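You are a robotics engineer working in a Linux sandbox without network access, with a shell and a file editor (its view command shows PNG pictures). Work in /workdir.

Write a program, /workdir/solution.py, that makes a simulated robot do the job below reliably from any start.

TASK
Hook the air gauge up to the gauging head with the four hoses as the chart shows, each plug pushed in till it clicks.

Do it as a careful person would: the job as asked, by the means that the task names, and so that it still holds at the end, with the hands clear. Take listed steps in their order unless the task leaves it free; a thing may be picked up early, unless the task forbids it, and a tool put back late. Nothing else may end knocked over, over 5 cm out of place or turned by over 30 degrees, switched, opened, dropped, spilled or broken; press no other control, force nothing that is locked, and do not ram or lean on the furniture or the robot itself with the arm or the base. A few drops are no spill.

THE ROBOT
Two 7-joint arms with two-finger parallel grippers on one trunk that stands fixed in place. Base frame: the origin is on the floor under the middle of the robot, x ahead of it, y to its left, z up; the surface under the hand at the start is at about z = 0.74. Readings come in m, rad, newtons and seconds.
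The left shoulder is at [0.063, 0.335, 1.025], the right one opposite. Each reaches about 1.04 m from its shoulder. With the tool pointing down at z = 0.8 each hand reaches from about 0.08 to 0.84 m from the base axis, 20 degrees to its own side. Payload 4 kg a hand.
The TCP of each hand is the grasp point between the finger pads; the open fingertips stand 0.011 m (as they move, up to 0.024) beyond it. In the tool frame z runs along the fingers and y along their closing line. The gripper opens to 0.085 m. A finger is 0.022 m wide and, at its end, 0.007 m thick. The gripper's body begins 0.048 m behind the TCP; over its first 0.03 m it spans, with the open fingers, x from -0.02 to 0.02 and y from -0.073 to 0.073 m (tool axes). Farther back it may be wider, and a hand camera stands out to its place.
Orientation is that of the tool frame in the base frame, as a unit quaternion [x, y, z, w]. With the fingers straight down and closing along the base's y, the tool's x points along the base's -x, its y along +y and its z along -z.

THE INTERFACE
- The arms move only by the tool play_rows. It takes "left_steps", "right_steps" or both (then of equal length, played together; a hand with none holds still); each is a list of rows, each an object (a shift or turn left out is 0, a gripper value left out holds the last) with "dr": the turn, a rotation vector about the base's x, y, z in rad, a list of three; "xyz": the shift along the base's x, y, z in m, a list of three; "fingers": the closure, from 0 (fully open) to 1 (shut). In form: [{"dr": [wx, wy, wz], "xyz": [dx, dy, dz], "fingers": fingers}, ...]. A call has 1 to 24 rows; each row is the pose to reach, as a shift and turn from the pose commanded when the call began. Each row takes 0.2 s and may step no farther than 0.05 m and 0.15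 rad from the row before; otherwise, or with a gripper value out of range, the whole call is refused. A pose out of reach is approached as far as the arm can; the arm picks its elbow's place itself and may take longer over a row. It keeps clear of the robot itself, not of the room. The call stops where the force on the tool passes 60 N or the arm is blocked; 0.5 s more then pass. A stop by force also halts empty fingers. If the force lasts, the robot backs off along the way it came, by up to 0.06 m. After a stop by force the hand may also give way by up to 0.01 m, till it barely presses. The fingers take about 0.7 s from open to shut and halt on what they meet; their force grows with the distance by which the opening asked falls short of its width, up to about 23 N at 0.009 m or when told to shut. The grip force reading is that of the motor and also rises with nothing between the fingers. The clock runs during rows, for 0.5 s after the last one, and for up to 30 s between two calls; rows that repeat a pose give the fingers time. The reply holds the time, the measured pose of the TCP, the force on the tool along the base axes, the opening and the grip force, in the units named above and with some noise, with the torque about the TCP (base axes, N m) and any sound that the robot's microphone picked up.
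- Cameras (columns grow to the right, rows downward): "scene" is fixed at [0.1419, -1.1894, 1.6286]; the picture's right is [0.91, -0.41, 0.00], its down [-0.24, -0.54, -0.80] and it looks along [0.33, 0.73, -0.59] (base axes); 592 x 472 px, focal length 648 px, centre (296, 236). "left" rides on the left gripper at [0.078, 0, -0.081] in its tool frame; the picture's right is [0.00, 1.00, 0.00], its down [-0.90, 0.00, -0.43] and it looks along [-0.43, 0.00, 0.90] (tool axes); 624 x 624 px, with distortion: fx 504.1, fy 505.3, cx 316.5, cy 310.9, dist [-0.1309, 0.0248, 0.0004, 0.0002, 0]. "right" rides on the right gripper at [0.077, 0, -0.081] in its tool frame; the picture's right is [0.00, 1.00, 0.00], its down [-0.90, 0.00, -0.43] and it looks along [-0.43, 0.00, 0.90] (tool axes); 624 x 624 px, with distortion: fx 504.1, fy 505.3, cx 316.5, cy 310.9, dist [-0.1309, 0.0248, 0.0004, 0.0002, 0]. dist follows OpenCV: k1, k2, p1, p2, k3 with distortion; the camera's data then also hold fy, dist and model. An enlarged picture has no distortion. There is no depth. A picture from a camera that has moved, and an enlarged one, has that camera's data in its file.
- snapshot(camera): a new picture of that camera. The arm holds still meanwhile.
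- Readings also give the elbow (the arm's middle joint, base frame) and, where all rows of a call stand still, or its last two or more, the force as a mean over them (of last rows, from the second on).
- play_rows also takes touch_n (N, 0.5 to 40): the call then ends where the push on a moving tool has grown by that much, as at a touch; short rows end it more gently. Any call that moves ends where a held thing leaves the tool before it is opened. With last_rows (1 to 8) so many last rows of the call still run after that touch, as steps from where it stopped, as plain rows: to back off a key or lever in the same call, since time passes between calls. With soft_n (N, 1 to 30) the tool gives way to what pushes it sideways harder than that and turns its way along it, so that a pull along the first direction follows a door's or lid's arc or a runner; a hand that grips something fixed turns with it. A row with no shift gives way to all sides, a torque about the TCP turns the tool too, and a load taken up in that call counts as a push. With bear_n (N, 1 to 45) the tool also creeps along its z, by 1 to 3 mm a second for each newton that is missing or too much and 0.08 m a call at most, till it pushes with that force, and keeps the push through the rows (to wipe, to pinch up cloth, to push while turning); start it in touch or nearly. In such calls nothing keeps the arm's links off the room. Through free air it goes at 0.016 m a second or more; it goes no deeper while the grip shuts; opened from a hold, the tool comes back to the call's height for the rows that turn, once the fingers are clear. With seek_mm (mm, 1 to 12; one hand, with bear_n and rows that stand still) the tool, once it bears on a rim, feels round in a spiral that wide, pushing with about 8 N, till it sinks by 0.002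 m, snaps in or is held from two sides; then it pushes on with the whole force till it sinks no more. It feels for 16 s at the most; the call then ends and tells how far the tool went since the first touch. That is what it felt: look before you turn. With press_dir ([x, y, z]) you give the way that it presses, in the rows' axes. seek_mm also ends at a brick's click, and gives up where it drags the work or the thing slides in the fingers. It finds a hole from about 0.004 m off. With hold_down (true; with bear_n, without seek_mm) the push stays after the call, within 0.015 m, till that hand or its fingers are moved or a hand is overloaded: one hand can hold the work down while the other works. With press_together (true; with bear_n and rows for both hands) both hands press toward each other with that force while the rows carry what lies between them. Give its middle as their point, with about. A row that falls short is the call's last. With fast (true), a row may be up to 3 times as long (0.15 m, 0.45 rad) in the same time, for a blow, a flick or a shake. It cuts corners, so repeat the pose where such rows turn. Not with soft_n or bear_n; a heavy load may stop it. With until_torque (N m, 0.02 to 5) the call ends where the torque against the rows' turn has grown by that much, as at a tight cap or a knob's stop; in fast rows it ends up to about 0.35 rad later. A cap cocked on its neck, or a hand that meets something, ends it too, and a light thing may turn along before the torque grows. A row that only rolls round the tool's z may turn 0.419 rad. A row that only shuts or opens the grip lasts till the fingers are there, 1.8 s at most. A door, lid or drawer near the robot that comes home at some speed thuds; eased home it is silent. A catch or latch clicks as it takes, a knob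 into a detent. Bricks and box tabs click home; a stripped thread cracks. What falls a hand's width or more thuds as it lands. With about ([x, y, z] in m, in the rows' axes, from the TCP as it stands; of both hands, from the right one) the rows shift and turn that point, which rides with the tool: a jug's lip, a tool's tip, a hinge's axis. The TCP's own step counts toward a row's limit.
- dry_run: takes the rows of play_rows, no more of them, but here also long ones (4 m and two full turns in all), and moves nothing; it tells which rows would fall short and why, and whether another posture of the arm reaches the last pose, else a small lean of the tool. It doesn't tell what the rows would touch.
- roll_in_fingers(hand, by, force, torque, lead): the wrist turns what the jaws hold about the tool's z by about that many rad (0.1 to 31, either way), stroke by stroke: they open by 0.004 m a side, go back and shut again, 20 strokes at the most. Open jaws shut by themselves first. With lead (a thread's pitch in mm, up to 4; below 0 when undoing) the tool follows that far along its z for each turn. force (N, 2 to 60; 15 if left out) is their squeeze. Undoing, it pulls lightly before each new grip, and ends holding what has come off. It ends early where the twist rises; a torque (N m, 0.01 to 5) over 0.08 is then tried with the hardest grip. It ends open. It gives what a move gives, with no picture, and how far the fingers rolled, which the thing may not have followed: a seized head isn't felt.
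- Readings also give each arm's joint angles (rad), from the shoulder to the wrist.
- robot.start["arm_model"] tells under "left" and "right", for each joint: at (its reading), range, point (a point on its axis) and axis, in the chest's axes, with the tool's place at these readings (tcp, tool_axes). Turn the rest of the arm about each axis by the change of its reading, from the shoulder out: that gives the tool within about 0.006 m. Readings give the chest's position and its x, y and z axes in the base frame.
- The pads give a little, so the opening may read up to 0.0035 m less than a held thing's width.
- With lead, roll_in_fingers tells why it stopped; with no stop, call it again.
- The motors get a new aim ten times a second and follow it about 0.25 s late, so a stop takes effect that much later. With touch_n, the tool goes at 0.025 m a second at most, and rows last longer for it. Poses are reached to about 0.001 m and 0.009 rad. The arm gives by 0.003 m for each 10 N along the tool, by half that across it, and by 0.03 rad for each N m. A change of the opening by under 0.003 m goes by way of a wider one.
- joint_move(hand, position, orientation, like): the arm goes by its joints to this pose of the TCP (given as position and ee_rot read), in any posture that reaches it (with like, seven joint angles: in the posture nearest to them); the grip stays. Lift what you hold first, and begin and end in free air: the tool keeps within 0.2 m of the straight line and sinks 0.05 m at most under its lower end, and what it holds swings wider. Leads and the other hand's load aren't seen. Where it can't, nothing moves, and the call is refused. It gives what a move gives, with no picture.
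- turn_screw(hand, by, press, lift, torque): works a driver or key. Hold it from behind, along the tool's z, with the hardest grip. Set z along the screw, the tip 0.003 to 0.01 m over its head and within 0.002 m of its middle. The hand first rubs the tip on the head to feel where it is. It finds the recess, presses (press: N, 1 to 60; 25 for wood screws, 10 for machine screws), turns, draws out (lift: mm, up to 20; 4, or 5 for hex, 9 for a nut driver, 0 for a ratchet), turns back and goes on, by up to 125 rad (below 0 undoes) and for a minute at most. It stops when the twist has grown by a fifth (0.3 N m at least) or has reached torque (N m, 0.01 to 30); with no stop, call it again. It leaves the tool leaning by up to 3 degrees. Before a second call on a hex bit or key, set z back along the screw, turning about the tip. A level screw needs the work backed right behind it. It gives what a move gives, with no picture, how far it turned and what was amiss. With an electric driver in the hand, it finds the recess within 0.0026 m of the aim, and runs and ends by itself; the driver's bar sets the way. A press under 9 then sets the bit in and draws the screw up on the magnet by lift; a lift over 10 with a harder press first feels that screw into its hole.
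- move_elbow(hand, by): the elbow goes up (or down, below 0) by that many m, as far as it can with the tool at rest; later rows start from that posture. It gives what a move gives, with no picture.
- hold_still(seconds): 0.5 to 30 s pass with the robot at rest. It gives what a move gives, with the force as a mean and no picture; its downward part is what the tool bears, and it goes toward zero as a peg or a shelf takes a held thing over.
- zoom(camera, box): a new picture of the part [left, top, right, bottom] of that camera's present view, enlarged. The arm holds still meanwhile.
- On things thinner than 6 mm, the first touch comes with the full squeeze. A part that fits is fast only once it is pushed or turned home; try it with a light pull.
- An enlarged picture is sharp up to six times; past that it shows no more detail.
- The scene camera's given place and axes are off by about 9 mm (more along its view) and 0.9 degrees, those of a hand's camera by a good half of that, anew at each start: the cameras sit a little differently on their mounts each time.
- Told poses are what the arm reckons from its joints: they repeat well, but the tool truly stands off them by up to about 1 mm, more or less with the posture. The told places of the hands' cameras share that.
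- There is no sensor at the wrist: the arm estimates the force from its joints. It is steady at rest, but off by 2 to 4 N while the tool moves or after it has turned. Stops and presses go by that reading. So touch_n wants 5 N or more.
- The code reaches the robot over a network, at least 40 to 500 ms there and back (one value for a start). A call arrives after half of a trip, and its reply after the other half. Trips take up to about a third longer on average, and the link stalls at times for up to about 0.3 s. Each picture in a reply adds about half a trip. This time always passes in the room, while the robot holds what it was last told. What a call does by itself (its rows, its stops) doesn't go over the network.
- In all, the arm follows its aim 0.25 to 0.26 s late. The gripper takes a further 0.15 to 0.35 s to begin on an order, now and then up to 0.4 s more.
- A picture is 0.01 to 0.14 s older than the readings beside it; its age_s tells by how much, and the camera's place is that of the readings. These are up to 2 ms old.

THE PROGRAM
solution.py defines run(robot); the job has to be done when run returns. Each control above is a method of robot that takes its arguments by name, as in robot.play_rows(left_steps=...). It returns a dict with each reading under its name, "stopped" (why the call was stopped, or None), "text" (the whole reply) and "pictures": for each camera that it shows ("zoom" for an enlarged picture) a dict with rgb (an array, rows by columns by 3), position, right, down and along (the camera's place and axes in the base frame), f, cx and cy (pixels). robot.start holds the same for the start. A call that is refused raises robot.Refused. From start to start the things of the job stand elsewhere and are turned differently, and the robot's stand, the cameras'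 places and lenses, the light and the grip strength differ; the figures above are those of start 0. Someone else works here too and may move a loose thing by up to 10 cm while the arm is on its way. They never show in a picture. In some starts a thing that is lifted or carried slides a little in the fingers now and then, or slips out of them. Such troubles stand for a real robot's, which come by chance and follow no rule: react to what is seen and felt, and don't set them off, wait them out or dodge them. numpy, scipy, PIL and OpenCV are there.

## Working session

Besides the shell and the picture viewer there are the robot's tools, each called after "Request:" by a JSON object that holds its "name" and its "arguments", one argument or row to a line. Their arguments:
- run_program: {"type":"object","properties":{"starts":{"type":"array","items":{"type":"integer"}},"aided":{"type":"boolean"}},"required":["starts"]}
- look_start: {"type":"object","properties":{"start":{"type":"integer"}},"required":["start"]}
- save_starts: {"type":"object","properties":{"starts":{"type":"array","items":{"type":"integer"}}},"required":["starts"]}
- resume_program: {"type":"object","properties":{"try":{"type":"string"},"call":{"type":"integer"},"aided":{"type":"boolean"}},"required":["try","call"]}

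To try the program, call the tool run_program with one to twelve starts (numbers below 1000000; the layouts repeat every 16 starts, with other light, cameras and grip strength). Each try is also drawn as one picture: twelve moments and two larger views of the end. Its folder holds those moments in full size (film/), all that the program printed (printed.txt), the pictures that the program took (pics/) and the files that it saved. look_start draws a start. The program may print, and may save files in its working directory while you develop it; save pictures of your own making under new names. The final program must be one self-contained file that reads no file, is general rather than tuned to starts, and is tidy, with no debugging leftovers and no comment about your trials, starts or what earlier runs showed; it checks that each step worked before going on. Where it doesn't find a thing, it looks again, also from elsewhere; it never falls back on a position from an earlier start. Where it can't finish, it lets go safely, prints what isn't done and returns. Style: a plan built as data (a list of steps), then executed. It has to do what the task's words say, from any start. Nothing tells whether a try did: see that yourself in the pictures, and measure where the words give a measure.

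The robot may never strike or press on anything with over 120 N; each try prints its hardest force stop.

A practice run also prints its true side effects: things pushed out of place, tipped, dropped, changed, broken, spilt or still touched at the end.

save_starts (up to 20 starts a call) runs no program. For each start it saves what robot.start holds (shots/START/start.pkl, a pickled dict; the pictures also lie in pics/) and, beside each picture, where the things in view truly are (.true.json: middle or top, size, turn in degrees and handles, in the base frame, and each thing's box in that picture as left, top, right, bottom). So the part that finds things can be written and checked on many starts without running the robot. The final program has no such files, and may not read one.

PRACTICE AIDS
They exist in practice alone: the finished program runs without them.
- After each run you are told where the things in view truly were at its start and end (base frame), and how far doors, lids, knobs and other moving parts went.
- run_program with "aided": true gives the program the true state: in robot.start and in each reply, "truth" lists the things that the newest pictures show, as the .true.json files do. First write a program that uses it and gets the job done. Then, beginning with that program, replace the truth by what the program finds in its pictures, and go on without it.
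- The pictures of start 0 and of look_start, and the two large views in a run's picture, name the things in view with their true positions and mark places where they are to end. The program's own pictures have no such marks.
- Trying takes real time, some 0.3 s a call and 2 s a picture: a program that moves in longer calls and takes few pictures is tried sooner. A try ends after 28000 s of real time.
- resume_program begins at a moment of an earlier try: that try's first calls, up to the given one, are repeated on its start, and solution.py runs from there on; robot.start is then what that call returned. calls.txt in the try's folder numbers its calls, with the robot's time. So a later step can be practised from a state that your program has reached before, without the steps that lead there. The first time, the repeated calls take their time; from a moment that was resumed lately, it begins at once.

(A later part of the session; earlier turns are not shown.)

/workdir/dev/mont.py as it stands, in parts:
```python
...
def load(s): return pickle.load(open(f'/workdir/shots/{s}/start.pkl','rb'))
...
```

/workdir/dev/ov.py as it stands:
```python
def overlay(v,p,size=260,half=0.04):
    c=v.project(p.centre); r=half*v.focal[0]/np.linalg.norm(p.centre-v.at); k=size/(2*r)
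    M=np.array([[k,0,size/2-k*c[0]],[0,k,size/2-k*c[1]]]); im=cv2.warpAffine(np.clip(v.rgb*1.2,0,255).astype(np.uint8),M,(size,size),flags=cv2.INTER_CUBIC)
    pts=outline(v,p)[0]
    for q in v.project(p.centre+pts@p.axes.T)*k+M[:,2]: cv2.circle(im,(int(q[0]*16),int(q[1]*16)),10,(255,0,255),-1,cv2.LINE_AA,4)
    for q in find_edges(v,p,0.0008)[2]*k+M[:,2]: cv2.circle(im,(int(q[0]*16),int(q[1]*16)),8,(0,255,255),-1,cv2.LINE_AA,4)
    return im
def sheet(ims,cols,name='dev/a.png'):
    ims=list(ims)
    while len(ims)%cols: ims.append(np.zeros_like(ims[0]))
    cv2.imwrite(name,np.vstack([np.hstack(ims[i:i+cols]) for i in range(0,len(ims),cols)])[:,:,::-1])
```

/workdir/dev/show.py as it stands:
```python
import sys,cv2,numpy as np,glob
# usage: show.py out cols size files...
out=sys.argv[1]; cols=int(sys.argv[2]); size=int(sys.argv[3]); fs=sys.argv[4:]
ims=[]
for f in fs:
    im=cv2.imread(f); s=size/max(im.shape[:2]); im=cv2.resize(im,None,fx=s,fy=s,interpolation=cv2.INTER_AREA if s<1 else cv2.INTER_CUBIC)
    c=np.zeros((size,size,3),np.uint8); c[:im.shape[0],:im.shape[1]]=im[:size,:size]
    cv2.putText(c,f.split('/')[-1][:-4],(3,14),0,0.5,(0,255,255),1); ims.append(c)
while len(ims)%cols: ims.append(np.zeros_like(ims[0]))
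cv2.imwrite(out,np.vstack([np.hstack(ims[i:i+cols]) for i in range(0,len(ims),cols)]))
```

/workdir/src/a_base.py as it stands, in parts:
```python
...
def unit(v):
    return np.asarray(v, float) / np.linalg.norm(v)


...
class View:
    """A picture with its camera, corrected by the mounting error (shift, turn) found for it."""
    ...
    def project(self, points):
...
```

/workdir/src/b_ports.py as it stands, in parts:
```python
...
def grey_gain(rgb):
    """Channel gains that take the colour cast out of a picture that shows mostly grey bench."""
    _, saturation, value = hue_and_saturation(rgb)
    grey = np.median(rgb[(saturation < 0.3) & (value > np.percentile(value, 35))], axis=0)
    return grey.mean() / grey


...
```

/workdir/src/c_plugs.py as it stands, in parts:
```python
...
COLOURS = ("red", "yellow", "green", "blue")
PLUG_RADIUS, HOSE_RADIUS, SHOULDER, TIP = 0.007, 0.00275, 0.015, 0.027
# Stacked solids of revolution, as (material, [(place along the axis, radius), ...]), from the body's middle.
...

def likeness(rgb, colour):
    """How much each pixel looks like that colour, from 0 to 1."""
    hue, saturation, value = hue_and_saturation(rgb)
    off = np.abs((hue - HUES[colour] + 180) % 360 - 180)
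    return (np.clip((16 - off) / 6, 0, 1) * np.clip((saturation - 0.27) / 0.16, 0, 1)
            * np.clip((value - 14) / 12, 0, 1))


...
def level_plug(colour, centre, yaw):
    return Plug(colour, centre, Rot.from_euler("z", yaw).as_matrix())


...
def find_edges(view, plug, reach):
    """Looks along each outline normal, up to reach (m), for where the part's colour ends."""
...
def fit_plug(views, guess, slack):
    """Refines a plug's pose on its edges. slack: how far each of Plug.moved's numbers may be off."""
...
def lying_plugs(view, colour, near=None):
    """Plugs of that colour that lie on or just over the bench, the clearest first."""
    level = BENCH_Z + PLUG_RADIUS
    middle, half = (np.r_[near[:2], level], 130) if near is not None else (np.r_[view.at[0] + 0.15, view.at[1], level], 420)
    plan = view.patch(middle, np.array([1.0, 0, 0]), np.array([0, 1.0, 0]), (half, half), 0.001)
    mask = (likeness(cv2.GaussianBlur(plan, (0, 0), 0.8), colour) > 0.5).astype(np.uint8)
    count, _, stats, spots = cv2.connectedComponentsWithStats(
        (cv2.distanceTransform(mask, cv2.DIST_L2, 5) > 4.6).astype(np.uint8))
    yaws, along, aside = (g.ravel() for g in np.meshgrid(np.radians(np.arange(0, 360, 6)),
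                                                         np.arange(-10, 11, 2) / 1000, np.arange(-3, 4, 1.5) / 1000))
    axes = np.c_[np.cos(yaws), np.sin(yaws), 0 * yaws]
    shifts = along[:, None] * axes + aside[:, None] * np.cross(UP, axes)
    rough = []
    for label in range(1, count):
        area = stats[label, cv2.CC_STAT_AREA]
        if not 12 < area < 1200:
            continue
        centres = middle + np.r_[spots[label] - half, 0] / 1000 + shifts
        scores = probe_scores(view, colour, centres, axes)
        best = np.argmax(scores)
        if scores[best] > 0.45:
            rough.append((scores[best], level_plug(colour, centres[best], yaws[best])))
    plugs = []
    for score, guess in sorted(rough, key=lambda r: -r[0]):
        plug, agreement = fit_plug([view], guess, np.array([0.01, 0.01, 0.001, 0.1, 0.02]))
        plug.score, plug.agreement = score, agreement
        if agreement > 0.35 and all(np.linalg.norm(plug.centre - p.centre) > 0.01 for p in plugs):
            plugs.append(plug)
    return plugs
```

View /workdir/dev/m_scene_4.png

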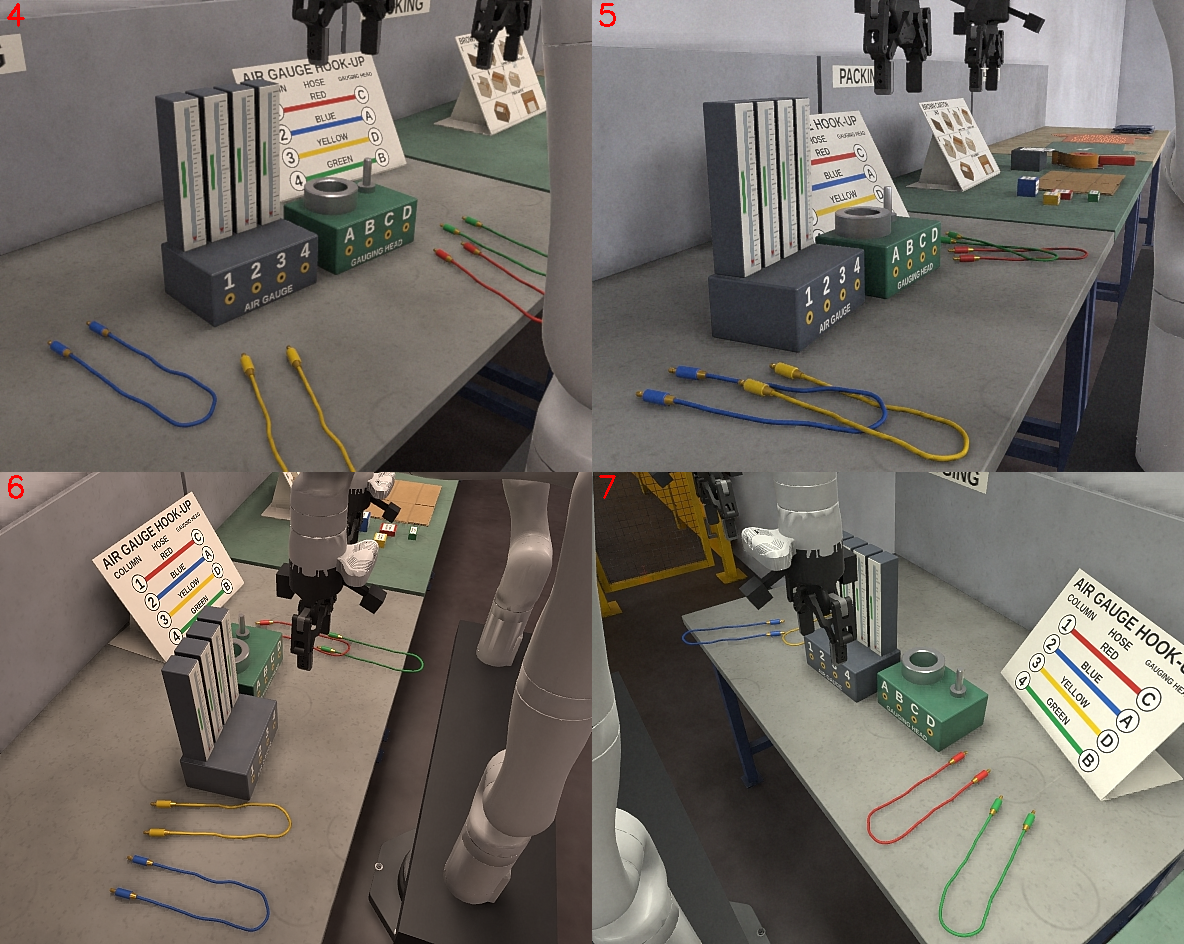

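```bash
cd /workdir && python - <<'E'
import pickle,json,glob
import numpy as np
for s in range(16):
    st=pickle.load(open(f'shots/{s}/start.pkl','rb'))
    t=json.load(open(sorted(glob.glob(f'shots/{s}/pics/*scene*.true.json'))[0]))['things']
    print(s,st['chest position'],[ (x['name'][:3],x['foot_top_z']) for x in t if x['name'] in('air gauge','gauging head')], st['left_position'],st['right_position'])
print(st.keys())
for r in ['002','003','004']:
    log=pickle.load(open(f'runs/{r}_start0/log.pkl','rb'))
    print(r,[(i,e[0],list(e[2]['pictures'])[0],int(list(e[2]['pictures'].values())[0]['f'])) for i,e in enumerate(log)])
E
python dev/show.py dev/a.png 3 500 runs/004_start0/pics/0{10,15,31,43}_zoom.png runs/004_start0/pics/0{14,29}_right.png
```

```text
0 [-0.0001, 0.0, 1.0247] [('gau', [0.74, 0.893]), ('air', [0.74, 1.06])] [0.3617, 0.1043, 1.1542] [0.4551, -0.2979, 1.0607]
1 [-0.0001, -0.0001, 1.0248] [('air', [0.74, 1.06]), ('gau', [0.74, 0.893])] [0.4495, 0.0972, 1.1116] [0.3808, -0.2578, 1.1556]
2 [-0.0, -0.0, 1.0248] [('air', [0.74, 1.06])] [0.4443, 0.1189, 1.0932] [0.4185, -0.1886, 1.1458]
3 [0.0002, 0.0, 1.0249] [('air', [0.74, 1.06])] [0.4943, 0.2254, 1.0553] [0.3949, -0.2364, 1.141]
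4 [0.0001, -0.0001, 1.0249] [('gau', [0.74, 0.893]), ('air', [0.74, 1.06])] [0.4183, 0.1911, 1.1554] [0.4169, -0.1943, 1.0998]
5 [0.0001, -0.0001, 1.0249] [('air', [0.74, 1.06]), ('gau', [0.74, 0.893])] [0.4169, 0.1941, 1.0826] [0.4241, -0.1779, 1.075]
6 [-0.0, -0.0001, 1.0247] [('air', [0.74, 1.06]), ('gau', [0.74, 0.893])] [0.3931, 0.238, 1.1238] [0.4384, -0.1387, 1.0719]
7 [0.0, -0.0001, 1.0248] [('air', [0.74, 1.06]), ('gau', [0.74, 0.893])] [0.421, 0.185, 1.1415] [0.4085, -0.2112, 1.1025]
8 [0.0, 0.0001, 1.0248] [('air', [0.74, 1.06]), ('gau', [0.74, 0.893])] [0.3974, 0.2313, 1.1262] [0.4468, -0.1094, 1.133]
9 [0.0001, 0.0002, 1.0247] [('air', [0.74, 1.06]), ('gau', [0.74, 0.893])] [0.4226, 0.1801, 1.1318] [0.417, -0.1931, 1.1045]
10 [0.0, 0.0, 1.0249] [('air', [0.74, 1.06]), ('gau', [0.74, 0.893])] [0.4406, 0.1335, 1.0612] [0.4498, -0.3049, 1.0583]
11 [0.0001, -0.0001, 1.0248] [('air', [0.74, 1.06]), ('gau', [0.74, 0.893])] [0.4527, 0.0827, 1.1165] [0.4569, -0.2944, 1.0947]
12 [-0.0002, -0.0001, 1.0248] [('air', [0.74, 1.06]), ('gau', [0.74, 0.893])] [0.4379, 0.1388, 1.075] [0.438, -0.3215, 1.1123]
13 [0.0002, 0.0001, 1.0247] [('gau', [0.74, 0.893]), ('air', [0.74, 1.06])] [0.4287, 0.1673, 1.1371] [0.4827, -0.2504, 1.0568]
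14 [0.0001, -0.0001, 1.0249] [('air', [0.74, 1.06]), ('gau', [0.74, 0.893])] [0.4853, 0.2444, 1.0477] [0.4976, -0.22, 1.0628]
15 [0.0, 0.0001, 1.025] [('gau', [0.74, 0.893])] [0.3631, 0.0992, 1.1477] [0.4125, -0.2034, 1.0813]
dict_keys(['stopped', 'text', 't', 'left_position', 'left_ee_rot', 'left_ft_force', 'left_wrist_torque', 'left_opening', 'left_grip_force', 'left_joint angles', 'left_elbow', 'right_position', 'right_ee_rot', 'right_ft_force', 'right_wrist_torque', 'right_opening', 'right_grip_force', 'right_joint angles', 'right_elbow', 'chest position', 'chest axes', 'pictures', 'arm_model'])
002 [(0, '', 'right', 504), (1, '', 'zoom', 1556), (2, '', 'right', 504), (3, '', 'right', 504), (4, '', 'right', 504), (5, '', 'right', 504), (6, '', 'right', 504), (7, '', 'right', 504), (8, '', 'right', 504), (9, '', 'right', 504), (10, '', 'right', 504), (11, '', 'zoom', 1549), (12, '', 'right', 504), (13, '', 'right', 504)]
003 [(0, '', 'right', 504), (1, '', 'right', 504), (2, '', 'right', 504), (3, '', 'zoom', 1524), (4, '', 'scene', 648), (5, '', 'right', 504), (6, '', 'scene', 648), (7, '', 'right', 504), (8, '', 'zoom', 1524), (9, '', 'right', 504), (10, '', 'zoom', 1524)]
004 [(0, '', 'zoom', 1524), (1, '', 'right', 504), (2, '', 'zoom', 1524), (3, '', 'right', 504), (4, '', 'zoom', 1524), (5, '', 'zoom', 1524)]
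```

View /workdir/dev/a.png

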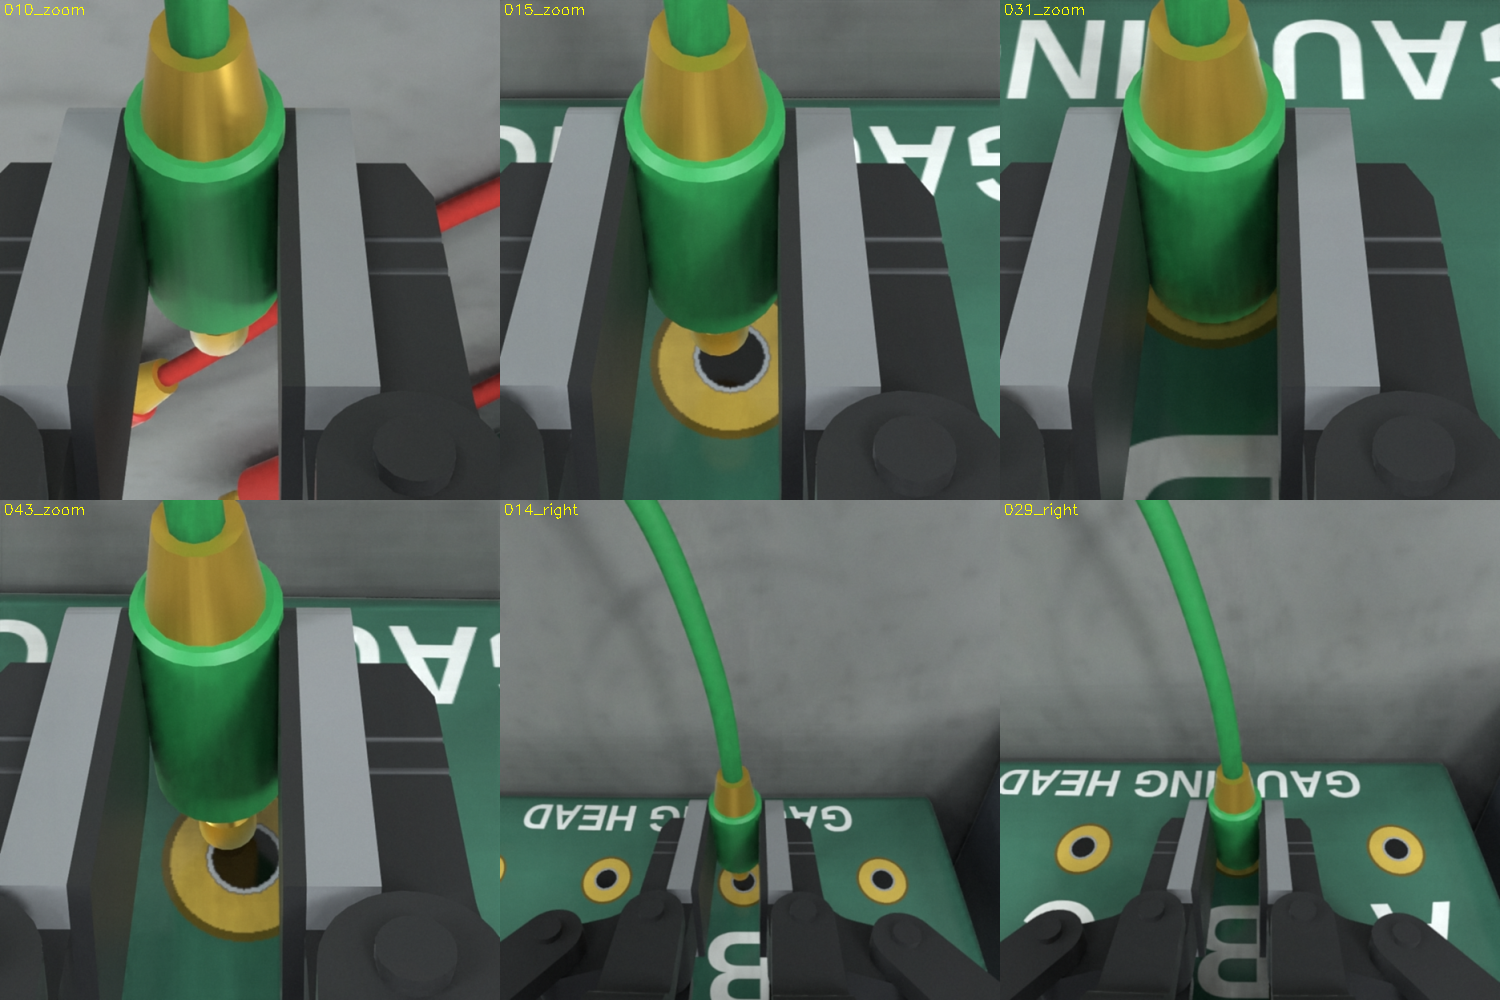

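```bash
cd /workdir && cat > dev/t_dim.py <<'E'
import pickle
exec(open('src/a_base.py').read()+open('src/b_ports.py').read()+open('src/c_plugs.py').read()+open('dev/ov.py').read())
np.set_printoptions(suppress=True,linewidth=200,precision=4)
m=np.array([0.0051,0.0007,0.0082,-0.0107,-0.0037,-0.0019])
log=pickle.load(open('runs/002_start0/log.pkl','rb'))
g=grey_gain(log[10][2]['pictures']['right']['rgb'])
ims=[]
v=View(log[11][2]['pictures']['zoom'],m,g); print(v.at)
p=level_plug('green',[0.493,-0.443,0.747],np.radians(27))
p,a=fit_plug([v],p,np.array([0.01,0.01,0.001,0.1,0.02])); print(p.centre,p.axis,a,p.inset)
ims.append(overlay(v,p,750,0.032))
log=pickle.load(open('runs/004_start0/log.pkl','rb'))
v=View(log[0][2]['pictures']['zoom'],m,g); last=log[0][3]; R=Rot.from_quat(last['right_ee_rot']).as_matrix(); P=np.array(last['right_position'])
print([t for t in log[0][2]['truth'] if t['name']=='green plug'])
ax=unit(R@[-np.cos(.35),0,np.sin(.35)])
p=level_plug('green',P+R@[-0.001,0,0.0213],np.arctan2(ax[1],ax[0]))
p,a=fit_plug([v],p,np.array([0.01,0.002,0.01,0.02,0.2])); print(p.centre,R.T@(p.centre-P),p.axis,a,p.inset)
ims.append(overlay(v,p,750,0.025))
sheet(ims,2)
E
python dev/t_dim.py
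```

```text
[ 0.4337 -0.4698  0.8752]
[ 0.4931 -0.4452  0.7467] [ 0.8876  0.4533 -0.0821] 0.81875 -0.023306773959388738
[{'name': 'green plug', 'centre': [0.492, -0.443, 0.807], 'size': [0.014, 0.014, 0.051], 'yaw': -63.0, 'tilt': 90, 'foot_top_z': [0.8, 0.815]}, {'name': 'green plug', 'centre': [0.522, -0.501, 0.747], 'size': [0.014, 0.014, 0.051], 'yaw': -62.0, 'tilt': 90, 'foot_top_z': [0.74, 0.755]}]
[ 0.4927 -0.4446  0.8076] [-0.001  -0.0008  0.021 ] [ 0.8917  0.4521 -0.0207] 0.7164179104477612 0.4455040133788859
```

View /workdir/dev/a.png

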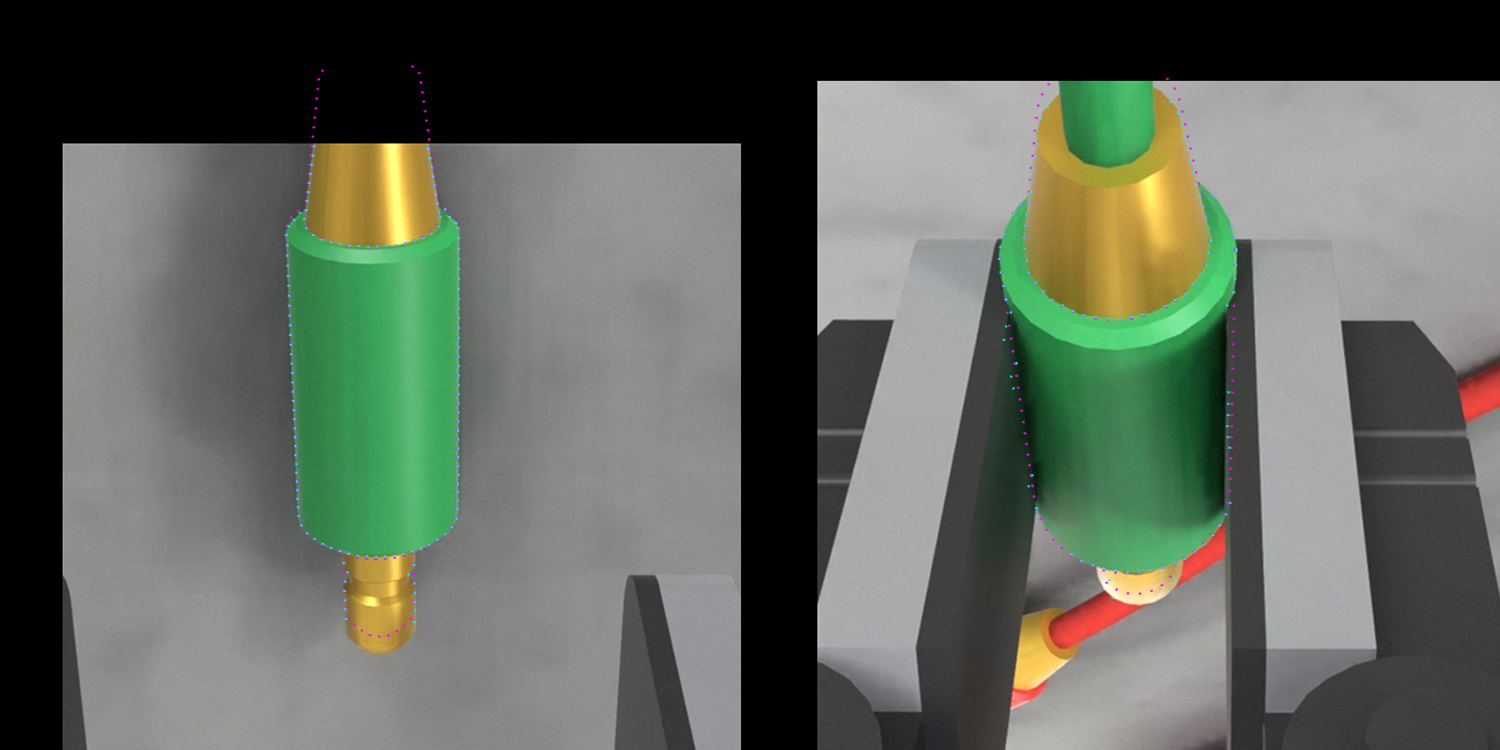

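```bash
cd /workdir && cat > dev/t_dim.py <<'E'
import pickle
exec(open('src/a_base.py').read()+open('src/b_ports.py').read()+open('src/c_plugs.py').read()+open('dev/ov.py').read())
np.set_printoptions(suppress=True,linewidth=200,precision=4)
m=np.array([0.0051,0.0007,0.0082,-0.0107,-0.0037,-0.0019])
def parts(d):
    h,c,fl,fr,fb,tip,nr,tr,tl=np.array(d)/1000
    return (("hose", [(-0.040, HOSE_RADIUS), (-h-fl, HOSE_RADIUS)]),
    ("brass", [(-h-fl, fr), (-h, fb)]),
    ("body", [(-h, 0.007-c), (-h+c, PLUG_RADIUS), (h-c, PLUG_RADIUS), (h, 0.007-c)]),
    ("brass", [(h, nr), (tip-tl, nr), (tip, tr)]))
log=pickle.load(open('runs/002_start0/log.pkl','rb'))
g=grey_gain(log[10][2]['pictures']['right']['rgb'])
items=[(View(log[11][2]['pictures']['zoom'],m,g),level_plug('green',[0.493,-0.4447,0.747],np.radians(27)),np.array([0.01,0.01,0.0003,0.1,0.001]))]
for run,idx,lean in [('004',[0],0.35),('003',[3],0)]:
  log=pickle.load(open(f'runs/{run}_start0/log.pkl','rb'))
  for i in idx:
    v=View(log[i][2]['pictures']['zoom'],m,g); last=log[i][3]; R=Rot.from_quat(last['right_ee_rot']).as_matrix(); P=np.array(last['right_position'])
    t=min([t for t in log[i][2]['truth'] if t['name']=='green plug'],key=lambda t:np.linalg.norm(t['centre']-P)); print(t,R.T@(t['centre']-P))
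    ax=unit(R@[-np.cos(lean),0,np.sin(lean)])
    items.append((v,level_plug('green',np.array(t['centre'])+[0.0007,-0.0016,0.0003],np.arctan2(ax[1],ax[0])),np.array([0.01,0.002,0.01,0.02,0.003])))
d=np.array([14.,1,10,4,5.5,27,3.1,1.6,2.0])
def cost(d):
    global PLUG_PARTS
    PLUG_PARTS=parts(d); tot=0; out=[]
    for v,p,sl in items:
        q,a=fit_plug([v],p,sl); out.append((q,a))
        pts,n,px,sc,N=find_edges(v,q,0.001); r=np.sum((v.project(q.centre+pts@q.axes.T)-px)*n,1)-q.inset
        tot+=np.mean(np.log1p(r**2))
    return tot,out
best=cost(d)[0]
for st in (0.5,0.5,0.25,0.25,0.1):
    for k in range(len(d)):
        for sg in (1,-1):
            while True:
                e=d.copy(); e[k]+=sg*st*(1 if k in(0,2,5,8,7) else 0.3); c=cost(e)[0]
                if c<best: best,d=c,e
                else: break
    print(best,d)
c,out=cost(d)
for q,a in out: print(q.centre,q.axis,a,q.inset)
sheet([overlay(v,q,520,0.03) for (v,_,_),(q,a) in zip(items,out)],3)
E
time python dev/t_dim.py
```

```text
{'name': 'green plug', 'centre': [0.492, -0.443, 0.807], 'size': [0.014, 0.014, 0.051], 'yaw': -63.0, 'tilt': 90, 'foot_top_z': [0.8, 0.815]} [-0.0009  0.001   0.0216]
{'name': 'green plug', 'centre': [0.492, -0.442, 0.802], 'size': [0.014, 0.014, 0.051], 'yaw': -62.0, 'tilt': 90, 'foot_top_z': [0.794, 0.809]} [0.0013 0.0017 0.0185]
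2.4774734019135916 [14.    0.85  9.5   4.    5.5  27.5   3.25  1.1   2.  ]
2.4774734019135916 [14.    0.85  9.5   4.    5.5  27.5   3.25  1.1   2.  ]
2.3309386954951377 [14.     0.925  9.5    4.     5.5   27.25   3.25   1.6    2.   ]
2.2727519237772276 [14.     0.925  9.75   4.     5.5   27.25   3.25   1.6    2.   ]
2.2727519237772276 [14.     0.925  9.75   4.     5.5   27.25   3.25   1.6    2.   ]
[ 0.4926 -0.4455  0.7482] [0.8892 0.4576 0.0007] 0.9102564102564102 0.2538175705603891
[ 0.4909 -0.4454  0.8087] [0.8892 0.4574 0.0063] 0.7461538461538462 0.5545399962755244
[ 0.4921 -0.4439  0.803 ] [0.8882 0.4594 0.0028] 0.618421052631579 0.5943667258000593
real	0m18.064s
user	0m18.165s
sys	0m0.104s
```

View /workdir/dev/a.png

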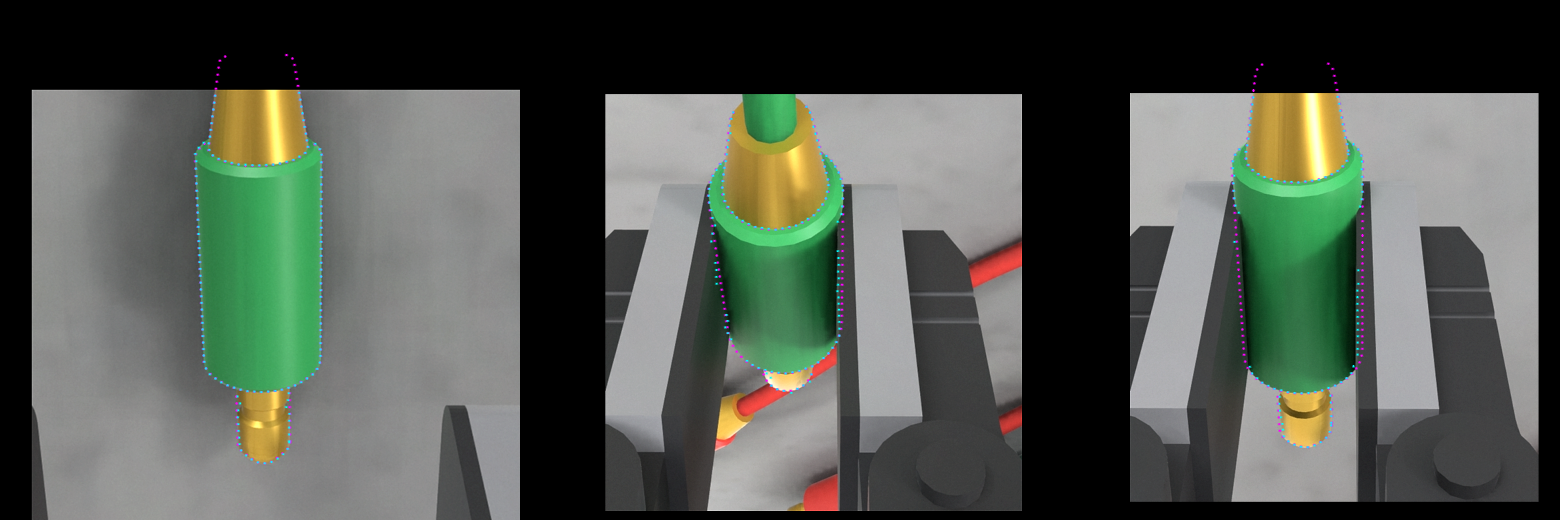

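```bash
cd /workdir && python - <<'E'
s=open('src/c_plugs.py').read()
a=s.index('PLUG_RADIUS, HOSE_RADIUS'); b=s.index('def likeness')
s=s[:a]+'''PLUG_RADIUS, HOSE_RADIUS, SHOULDER, TIP = 0.007, 0.00275, 0.014, 0.027
# Stacked solids of revolution, as (material, [(place along the axis, radius), ...]), from the body's middle.
PLUG_PARTS = (
    ("hose", [(-0.036, HOSE_RADIUS), (-0.024, HOSE_RADIUS)]),
    ("brass", [(-0.024, 0.004), (-SHOULDER, 0.0055)]),
    ("body", [(-SHOULDER, 0.006), (-0.013, PLUG_RADIUS), (0.013, PLUG_RADIUS), (SHOULDER, 0.006)]),
    ("brass", [(SHOULDER, 0.0032), (0.025, 0.0032), (TIP, 0.0017)]),
)
# Probe points (mm along, sideways, toward the camera) for the rough search, by what should show there.
PROBES = {
    "body": [(s, t, 4) for s in (-11, -4, 4, 11) for t in (-5, 0, 5)] + [(12, 0, 7), (-12, 0, 7)],
    "brass": [(-17, -3, 4), (-17, 3, 4), (-17, 0, 5), (-21, 0, 4), (23, 0, 3), (25, 0, 2)],
    "hose": [(-29, 0, 2), (-34, 0, 2)],
    "beside": [(s, t, 0) for s, aside in ((-28, 5.5), (-21, 7), (-8, 9.5), (0, 9.5), (8, 9.5), (19, 6), (23, 6))
               for t in (-aside, aside)],
    "ahead": [(33, 0, 0), (35, -3, 0), (35, 3, 0), (40, 0, 0)],
}


'''+s[b:]
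s=s.replace('''        best = np.argmax(scores)
        if scores[best] > 0.45:
            rough.append((scores[best], level_plug(colour, centres[best], yaws[best])))''','''        best = np.argmax(scores)
        if scores[best] > 0.45:
            ties = (scores > scores[best] - 0.02) & (axes @ axes[best] > 0.9)
            axis = axes[ties].mean(0)
            rough.append((scores[best], level_plug(colour, centres[ties].mean(0), np.arctan2(axis[1], axis[0]))))''')
open('src/c_plugs.py','w').write(s)
E
time python dev/t_plug.py
```

```text
262 bad 4 miss 0 false 16
[[ -5.8  -2.9  -0.6  -1.6  -2.5  49.3  43.    0.1]
 [ -2.5  -1.3  -0.3  -0.7  -1.3  84.7  70.1   0.2]
 [ -1.    0.2   0.1   0.1  -0.3 100.   89.1   0.4]
 [  1.1   2.2   1.    0.8   0.4 100.   98.4   0.5]
 [  2.6   3.7   2.1   2.5   2.4 100.  100.    0.7]]
[[71.3 70.7 67.1 65.4 64.  63.2 62.7 59. ]
 [38.9 46.6 40.8 44.8 51.7 42.3 41.8 43.8]
 [97.2 81.4 79.6 88.7 95.8 77.3 96.3 77.2]]
real	1m24.058s
user	1m20.029s
sys	0m11.092s
```

View /workdir/dev/a.png

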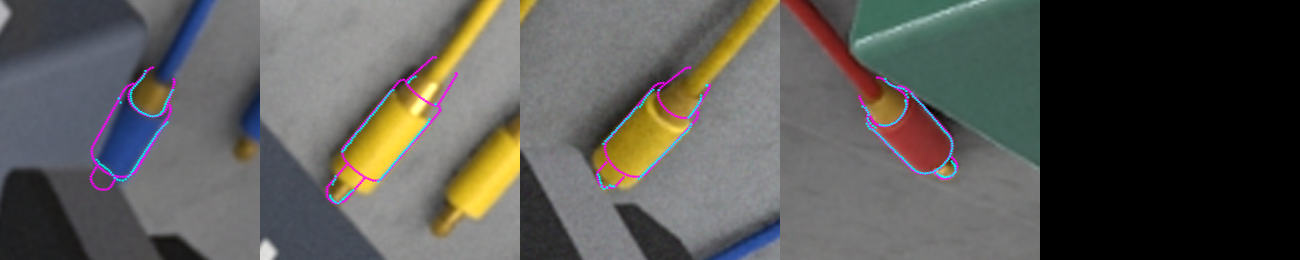

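```bash
cd /workdir && python - <<'E'
import pickle,numpy as np
np.set_printoptions(suppress=True,precision=3,linewidth=200)
st=pickle.load(open('shots/0/start.pkl','rb'))
m=st['arm_model']['right']; print(type(m), m if not isinstance(m,dict) else list(m))
for k,v in m.items():
    if isinstance(v,list) and isinstance(v[0],dict):
        for j in v: print(j)
    else: print(k,v)
E
cat runs/004_start0/printed.txt | cut -c1-260 | head -60; cat runs/007_start1/printed.txt | cut -c1-200 | head -30; cat dev/t1.py
```

```text
<class 'dict'> ['at', 'range', 'point', 'axis', 'slides', 'tcp', 'tool_axes']
at [-0.78173, 0.55833, -1.41581, 1.54165, 0.55152, 1.51285, 2.49687]
range [[-3.05433, 3.05433], [-2.19911, 2.19911], [-3.05433, 3.05433], [0.03491, 2.53073], [-3.05433, 3.05433], [-2.04204, 2.04204], [-3.05433, 3.05433]]
point [[0.06, -0.33, -0.1284], [0.0562, -0.3338, 0.0], [0.1308, -0.4169, 0.1784], [0.2069, -0.4909, 0.3602], [0.3704, -0.3619, 0.3516], [0.455, -0.2984, 0.3456], [0.455, -0.2981, 0.1781]]
axis [[0.0, 0.0, 1.0], [0.7045, 0.7097, 0.0], [-0.3761, 0.3733, -0.8481], [-0.4859, 0.6999, 0.5235], [-0.7996, -0.5978, 0.057], [-0.5988, 0.8009, 0.0004], [-0.0005, -0.0009, 1.0]]
slides [False, False, False, False, False, False, False]
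tcp [0.455, -0.298, 0.0361]
tool_axes [[-1.0, 0.0027, -0.0005], [0.0027, 1.0, 0.0009], [0.0005, 0.0009, -1.0]]
7.1 [0.485, -0.4469, 0.7752] [1.2, 0.5, -0.4] [-0.13, 0.03, -0.15] 0.034 0.0  []
STOP stopped in row 1 (right hand): the force on the tool changed by as much as was asked; the commanded pose now lies on the row's line, as far along as the tool got
8.6 [0.4855, -0.4472, 0.7656] [-0.8, -0.1, 0.7] [0.04, -0.06, -0.02] 0.034 0.1 stopped in row 1 (right hand): the force on the tool changed []
9.4 [0.4857, -0.447, 0.7667] [-0.5, -0.4, -0.7] [0.14, -0.18, 0.02] 0.034 0.1  []
10.9 [0.4858, -0.447, 0.7667] [-0.6, -0.3, -0.6] [0.13, -0.18, -0.05] 0.014 23.1  []
rel [-0.00099701  0.00029529  0.02132718]
11.9 [0.4852, -0.4477, 0.827] [-0.8, 0.9, -1.0] [-0.13, -0.27, -0.16] 0.014 22.4  []
[([0.492, -0.443, 0.807], -63.0, 90), ([0.522, -0.501, 0.747], -62.0, 90)]
16.3 [0.4731, -0.1251, 0.8211] [-1.4, 0.8, -0.2] [0.03, -0.31, 0.18] 0.014 22.6  []
17.5 [0.5177, -0.1354, 0.8013] [-1.1, 1.5, -0.7] [-0.15, -0.29, 0.19] 0.014 23.2  []
[([0.524, -0.136, 0.781], -101.0, 90), ([0.485, -0.425, 0.747], -139.0, 90)]
18.8 [0.5244, -0.1359, 0.8016] [-0.9, 1.3, -1.5] [-0.1, -0.22, 0.2] 0.014 22.5  []
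19.6 [0.5251, -0.1356, 0.8016] [-1.0, 1.7, -1.5] [-0.2, -0.26, 0.22] 0.014 22.4  []
20.5 [0.5271, -0.1358, 0.802] [-3.3, 1.3, -2.3] [-0.1, -0.12, 0.25] 0.014 22.6  []
21.3 [0.5298, -0.1366, 0.8013] [-4.5, 2.6, -1.3] [-0.14, -0.16, 0.26] 0.014 23.0  []
22.2 [0.5318, -0.1369, 0.8014] [-5.0, 2.3, -1.3] [-0.08, -0.21, 0.21] 0.014 22.5  []
23.0 [0.5325, -0.137, 0.8013] [-6.3, 4.2, -1.7] [-0.14, -0.18, 0.29] 0.014 22.9  []
23.8 [0.5338, -0.1371, 0.8017] [-10.3, 4.3, -2.3] [-0.16, -0.07, 0.32] 0.014 23.1  []
24.7 [0.5348, -0.1377, 0.8011] [-14.6, 4.0, -3.0] [-0.07, -0.11, 0.37] 0.014 22.9  []
25.5 [0.5392, -0.1384, 0.8006] [-16.9, 4.4, -4.1] [0.09, -0.18, 0.38] 0.014 23.1  ['heard: snap']
26.3 [0.54, -0.1385, 0.8007] [-18.3, 5.0, -4.4] [0.01, -0.09, 0.35] 0.014 22.4  []
27.2 [0.5404, -0.1386, 0.8007] [-23.1, 6.6, -4.6] [-0.02, 0.05, 0.23] 0.014 23.4  []
28.0 [0.5405, -0.1386, 0.8007] [-31.8, 7.0, -3.0] [-0.05, 0.25, 0.18] 0.014 22.9  []
[([0.545, -0.138, 0.78], -100.0, 89), ([0.485, -0.425, 0.747], -139.0, 90), ([0.622, -0.178, 0.816], -101.0, 0)]
29.2 [0.5405, -0.1386, 0.8007] [-30.7, 6.9, -5.4] [0.04, 0.22, 0.2] 0.014 22.6  []
30.1 [0.5404, -0.1385, 0.8006] [-27.6, 8.6, -8.7] [0.12, 0.2, 0.26] 0.014 22.6  []
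30.9 [0.5403, -0.1385, 0.8005] [-22.7, 9.6, -11.5] [0.1, 0.2, 0.29] 0.014 22.8  []
31.8 [0.5402, -0.1386, 0.8005] [-14.5, 10.2, -16.7] [0.15, 0.12, 0.41] 0.014 22.9  []
32.6 [0.5397, -0.1389, 0.8022] [-9.5, 10.3, -18.1] [0.1, -0.28, 0.44] 0.014 22.5  []
33.5 [0.5397, -0.1392, 0.8034] [-1.0, 10.4, -17.2] [0.14, -0.52, 0.36] 0.014 22.9  []
34.3 [0.539, -0.1388, 0.8047] [6.2, 9.7, -13.7] [0.2, -0.79, 0.36] 0.014 22.4  []
35.3 [0.5373, -0.1392, 0.806] [14.0, 6.5, -9.4] [0.22, -0.74, 0.4] 0.014 22.7  []
36.1 [0.5341, -0.139, 0.8048] [16.1, 4.1, -2.3] [0.11, -0.63, 0.39] 0.014 22.7  []
37.0 [0.5217, -0.1376, 0.8] [-2.0, 1.3, -0.9] [-0.11, -0.35, 0.17] 0.014 22.8  ['heard: pop']
[([0.53, -0.138, 0.777], -99.0, 91), ([0.484, -0.424, 0.747], -141.0, 90), ([0.622, -0.178, 0.816], -101.0, 0)]
left [-1.545, 1.052, -2.087, 1.787, 1.082, 1.578, 2.677] [0.0549, 0.6931, 1.2378]
left 13.0 [-1.749, 0.689, -1.752, 1.787, -2.431, -1.166, -0.103] [0.001, 0.5859, 1.353] []
right [1.489, -1.009, 1.054, 1.838, 1.011, 1.508, 2.724] [0.0401, -0.683, 1.2541]
right 12.099999999999998 [-1.744, 0.686, -1.752, 1.785, -2.426, -1.171, -0.112] [0.0019, -0.586, 1.3541] []
right [0.589, -0.531] 21 [0.5, -0.15] 0 -> every row is in reach
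right [0.627, -0.369] 30 [0.66, 0.18] 0 -> every row is in reach
right [0.43, -0.106] 20 [0.5, 0.28] 0 -> every row is in reach
right [0.43, -0.266] -26 [0.49, -0.2] 0 -> every row is in reach
right [0.45, -0.45] -90 [0.61, 0.24] 0 -> every row is in reach
right [0.45, -0.45] -130 [0.61, 0.24] 0.25 -> every row is in reach
right [0.5, -0.5] 60 [0.61, 0.24] 0.25 -> every row is in reach
left [0.827, 0.366] -35 [0.58, 0.1] 0 -> every row is in reach
left [0.763, 0.44] -24 [0.655, -0.246] 0 -> left hand would fall short: row 7 (row 7: joint 4 at its end (1 is at the shoulder); short by 0.017 m and 0.0 rad; no clear posture reaches the last pose fr
left [0.763, 0.44] -24 [0.655, -0.246] -0.25 -> every row is in reach
left [0.464, 0.22] -32 [0.55, -0.2] -0.25 -> every row is in reach
left [0.456, 0.5] -25 [0.55, -0.2] 0 -> every row is in reach
left [0.4, 0.277] 30 [0.5, 0.05] 0 -> every row is in reach
left [0.45, 0.5] 90 [0.65, -0.24] -0.25 -> every row is in reach
left [0.35, 0.3] 90 [0.65, -0.24] -0.25 -> every row is in reach
def run(robot):
    b=Bot(robot)
    def ex(r): return [l for l in r['text'].split('\n') if not l.startswith(('left_','right_','chest','t:'))]
    for h,s in SIDE.items():
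        p=b.pose(h)[0]; b.move(h,[0.42,p[1],max(p[2],1.1)])
        b.move(h,[0.42,0.55*s,1.05],tool_axes(0,0.35))
        print(h,b.last[h+'_joint angles'],b.last[h+'_elbow'])
        t0=b.last['t']
        b.last=r=robot.joint_move(hand=h,position=[0.42,0.55*s,1.05],orientation=Rot.from_matrix(tool_axes(0,0.35)).as_quat().tolist(),like=[-1.3,0.75,-1.5,1.7,-2.3,-1.1,-0.3])
        print(h,r['t']-t0,r[h+'_joint angles'],r[h+'_elbow'],ex(r))
    def dry(h,way):
        p0,R0=b.pose(h)
        rows=[{'xyz':(np.array(p)-p0).tolist(),'dr':Rot.from_matrix(R@R0.T).as_rotvec().tolist()} for p,R in way]
        t=time.time(); r=robot.dry_run(**{h+'_steps':rows}); return r,time.time()-t
    def at(c,yaw,lean=0.35,roll=0):
        R=tool_axes(np.radians(yaw),lean,roll); return np.array(c)-0.021*R[:,2],R
    first=True
    for h,plug,yaw,port,roll in [('right',[0.589,-0.531],21,[0.5,-0.15],0),('right',[0.627,-0.369],30,[0.66,0.18],0),('right',[0.43,-0.106],20,[0.5,0.28],0),('right',[0.43,-0.266],-26,[0.49,-0.2],0),('right',[0.45,-0.45],-90,[0.61,0.24],0),('right',[0.45,-0.45],-130,[0.61,0.24],0.25),('right',[0.5,-0.5],60,[0.61,0.24],0.25),
         ('left',[0.827,0.366],-35,[0.58,0.1],0),('left',[0.763,0.44],-24,[0.655,-0.246],0),('left',[0.763,0.44],-24,[0.655,-0.246],-0.25),('left',[0.464,0.22],-32,[0.55,-0.2],-0.25),('left',[0.456,0.5],-25,[0.55,-0.2],0),('left',[0.4,0.277],30,[0.5,0.05],0),('left',[0.45,0.5],90,[0.65,-0.24],-0.25),('left',[0.35,0.3],90,[0.65,-0.24],-0.25)]:
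        way=[at(plug+[0.95],yaw),at(plug+[0.747],yaw),at(plug+[0.9],yaw),at([min(plug[0],port[0]-0.1),plug[1],0.9],yaw),at([port[0]-0.1,port[1],0.9],0,roll=roll),at([port[0]-0.04,port[1],0.78],0,roll=roll),at([port[0]-0.01,port[1],0.78],0,roll=roll)]
        r,t=dry(h,way)
        
        print(h,plug,yaw,port,roll,'->',r['text'])
```

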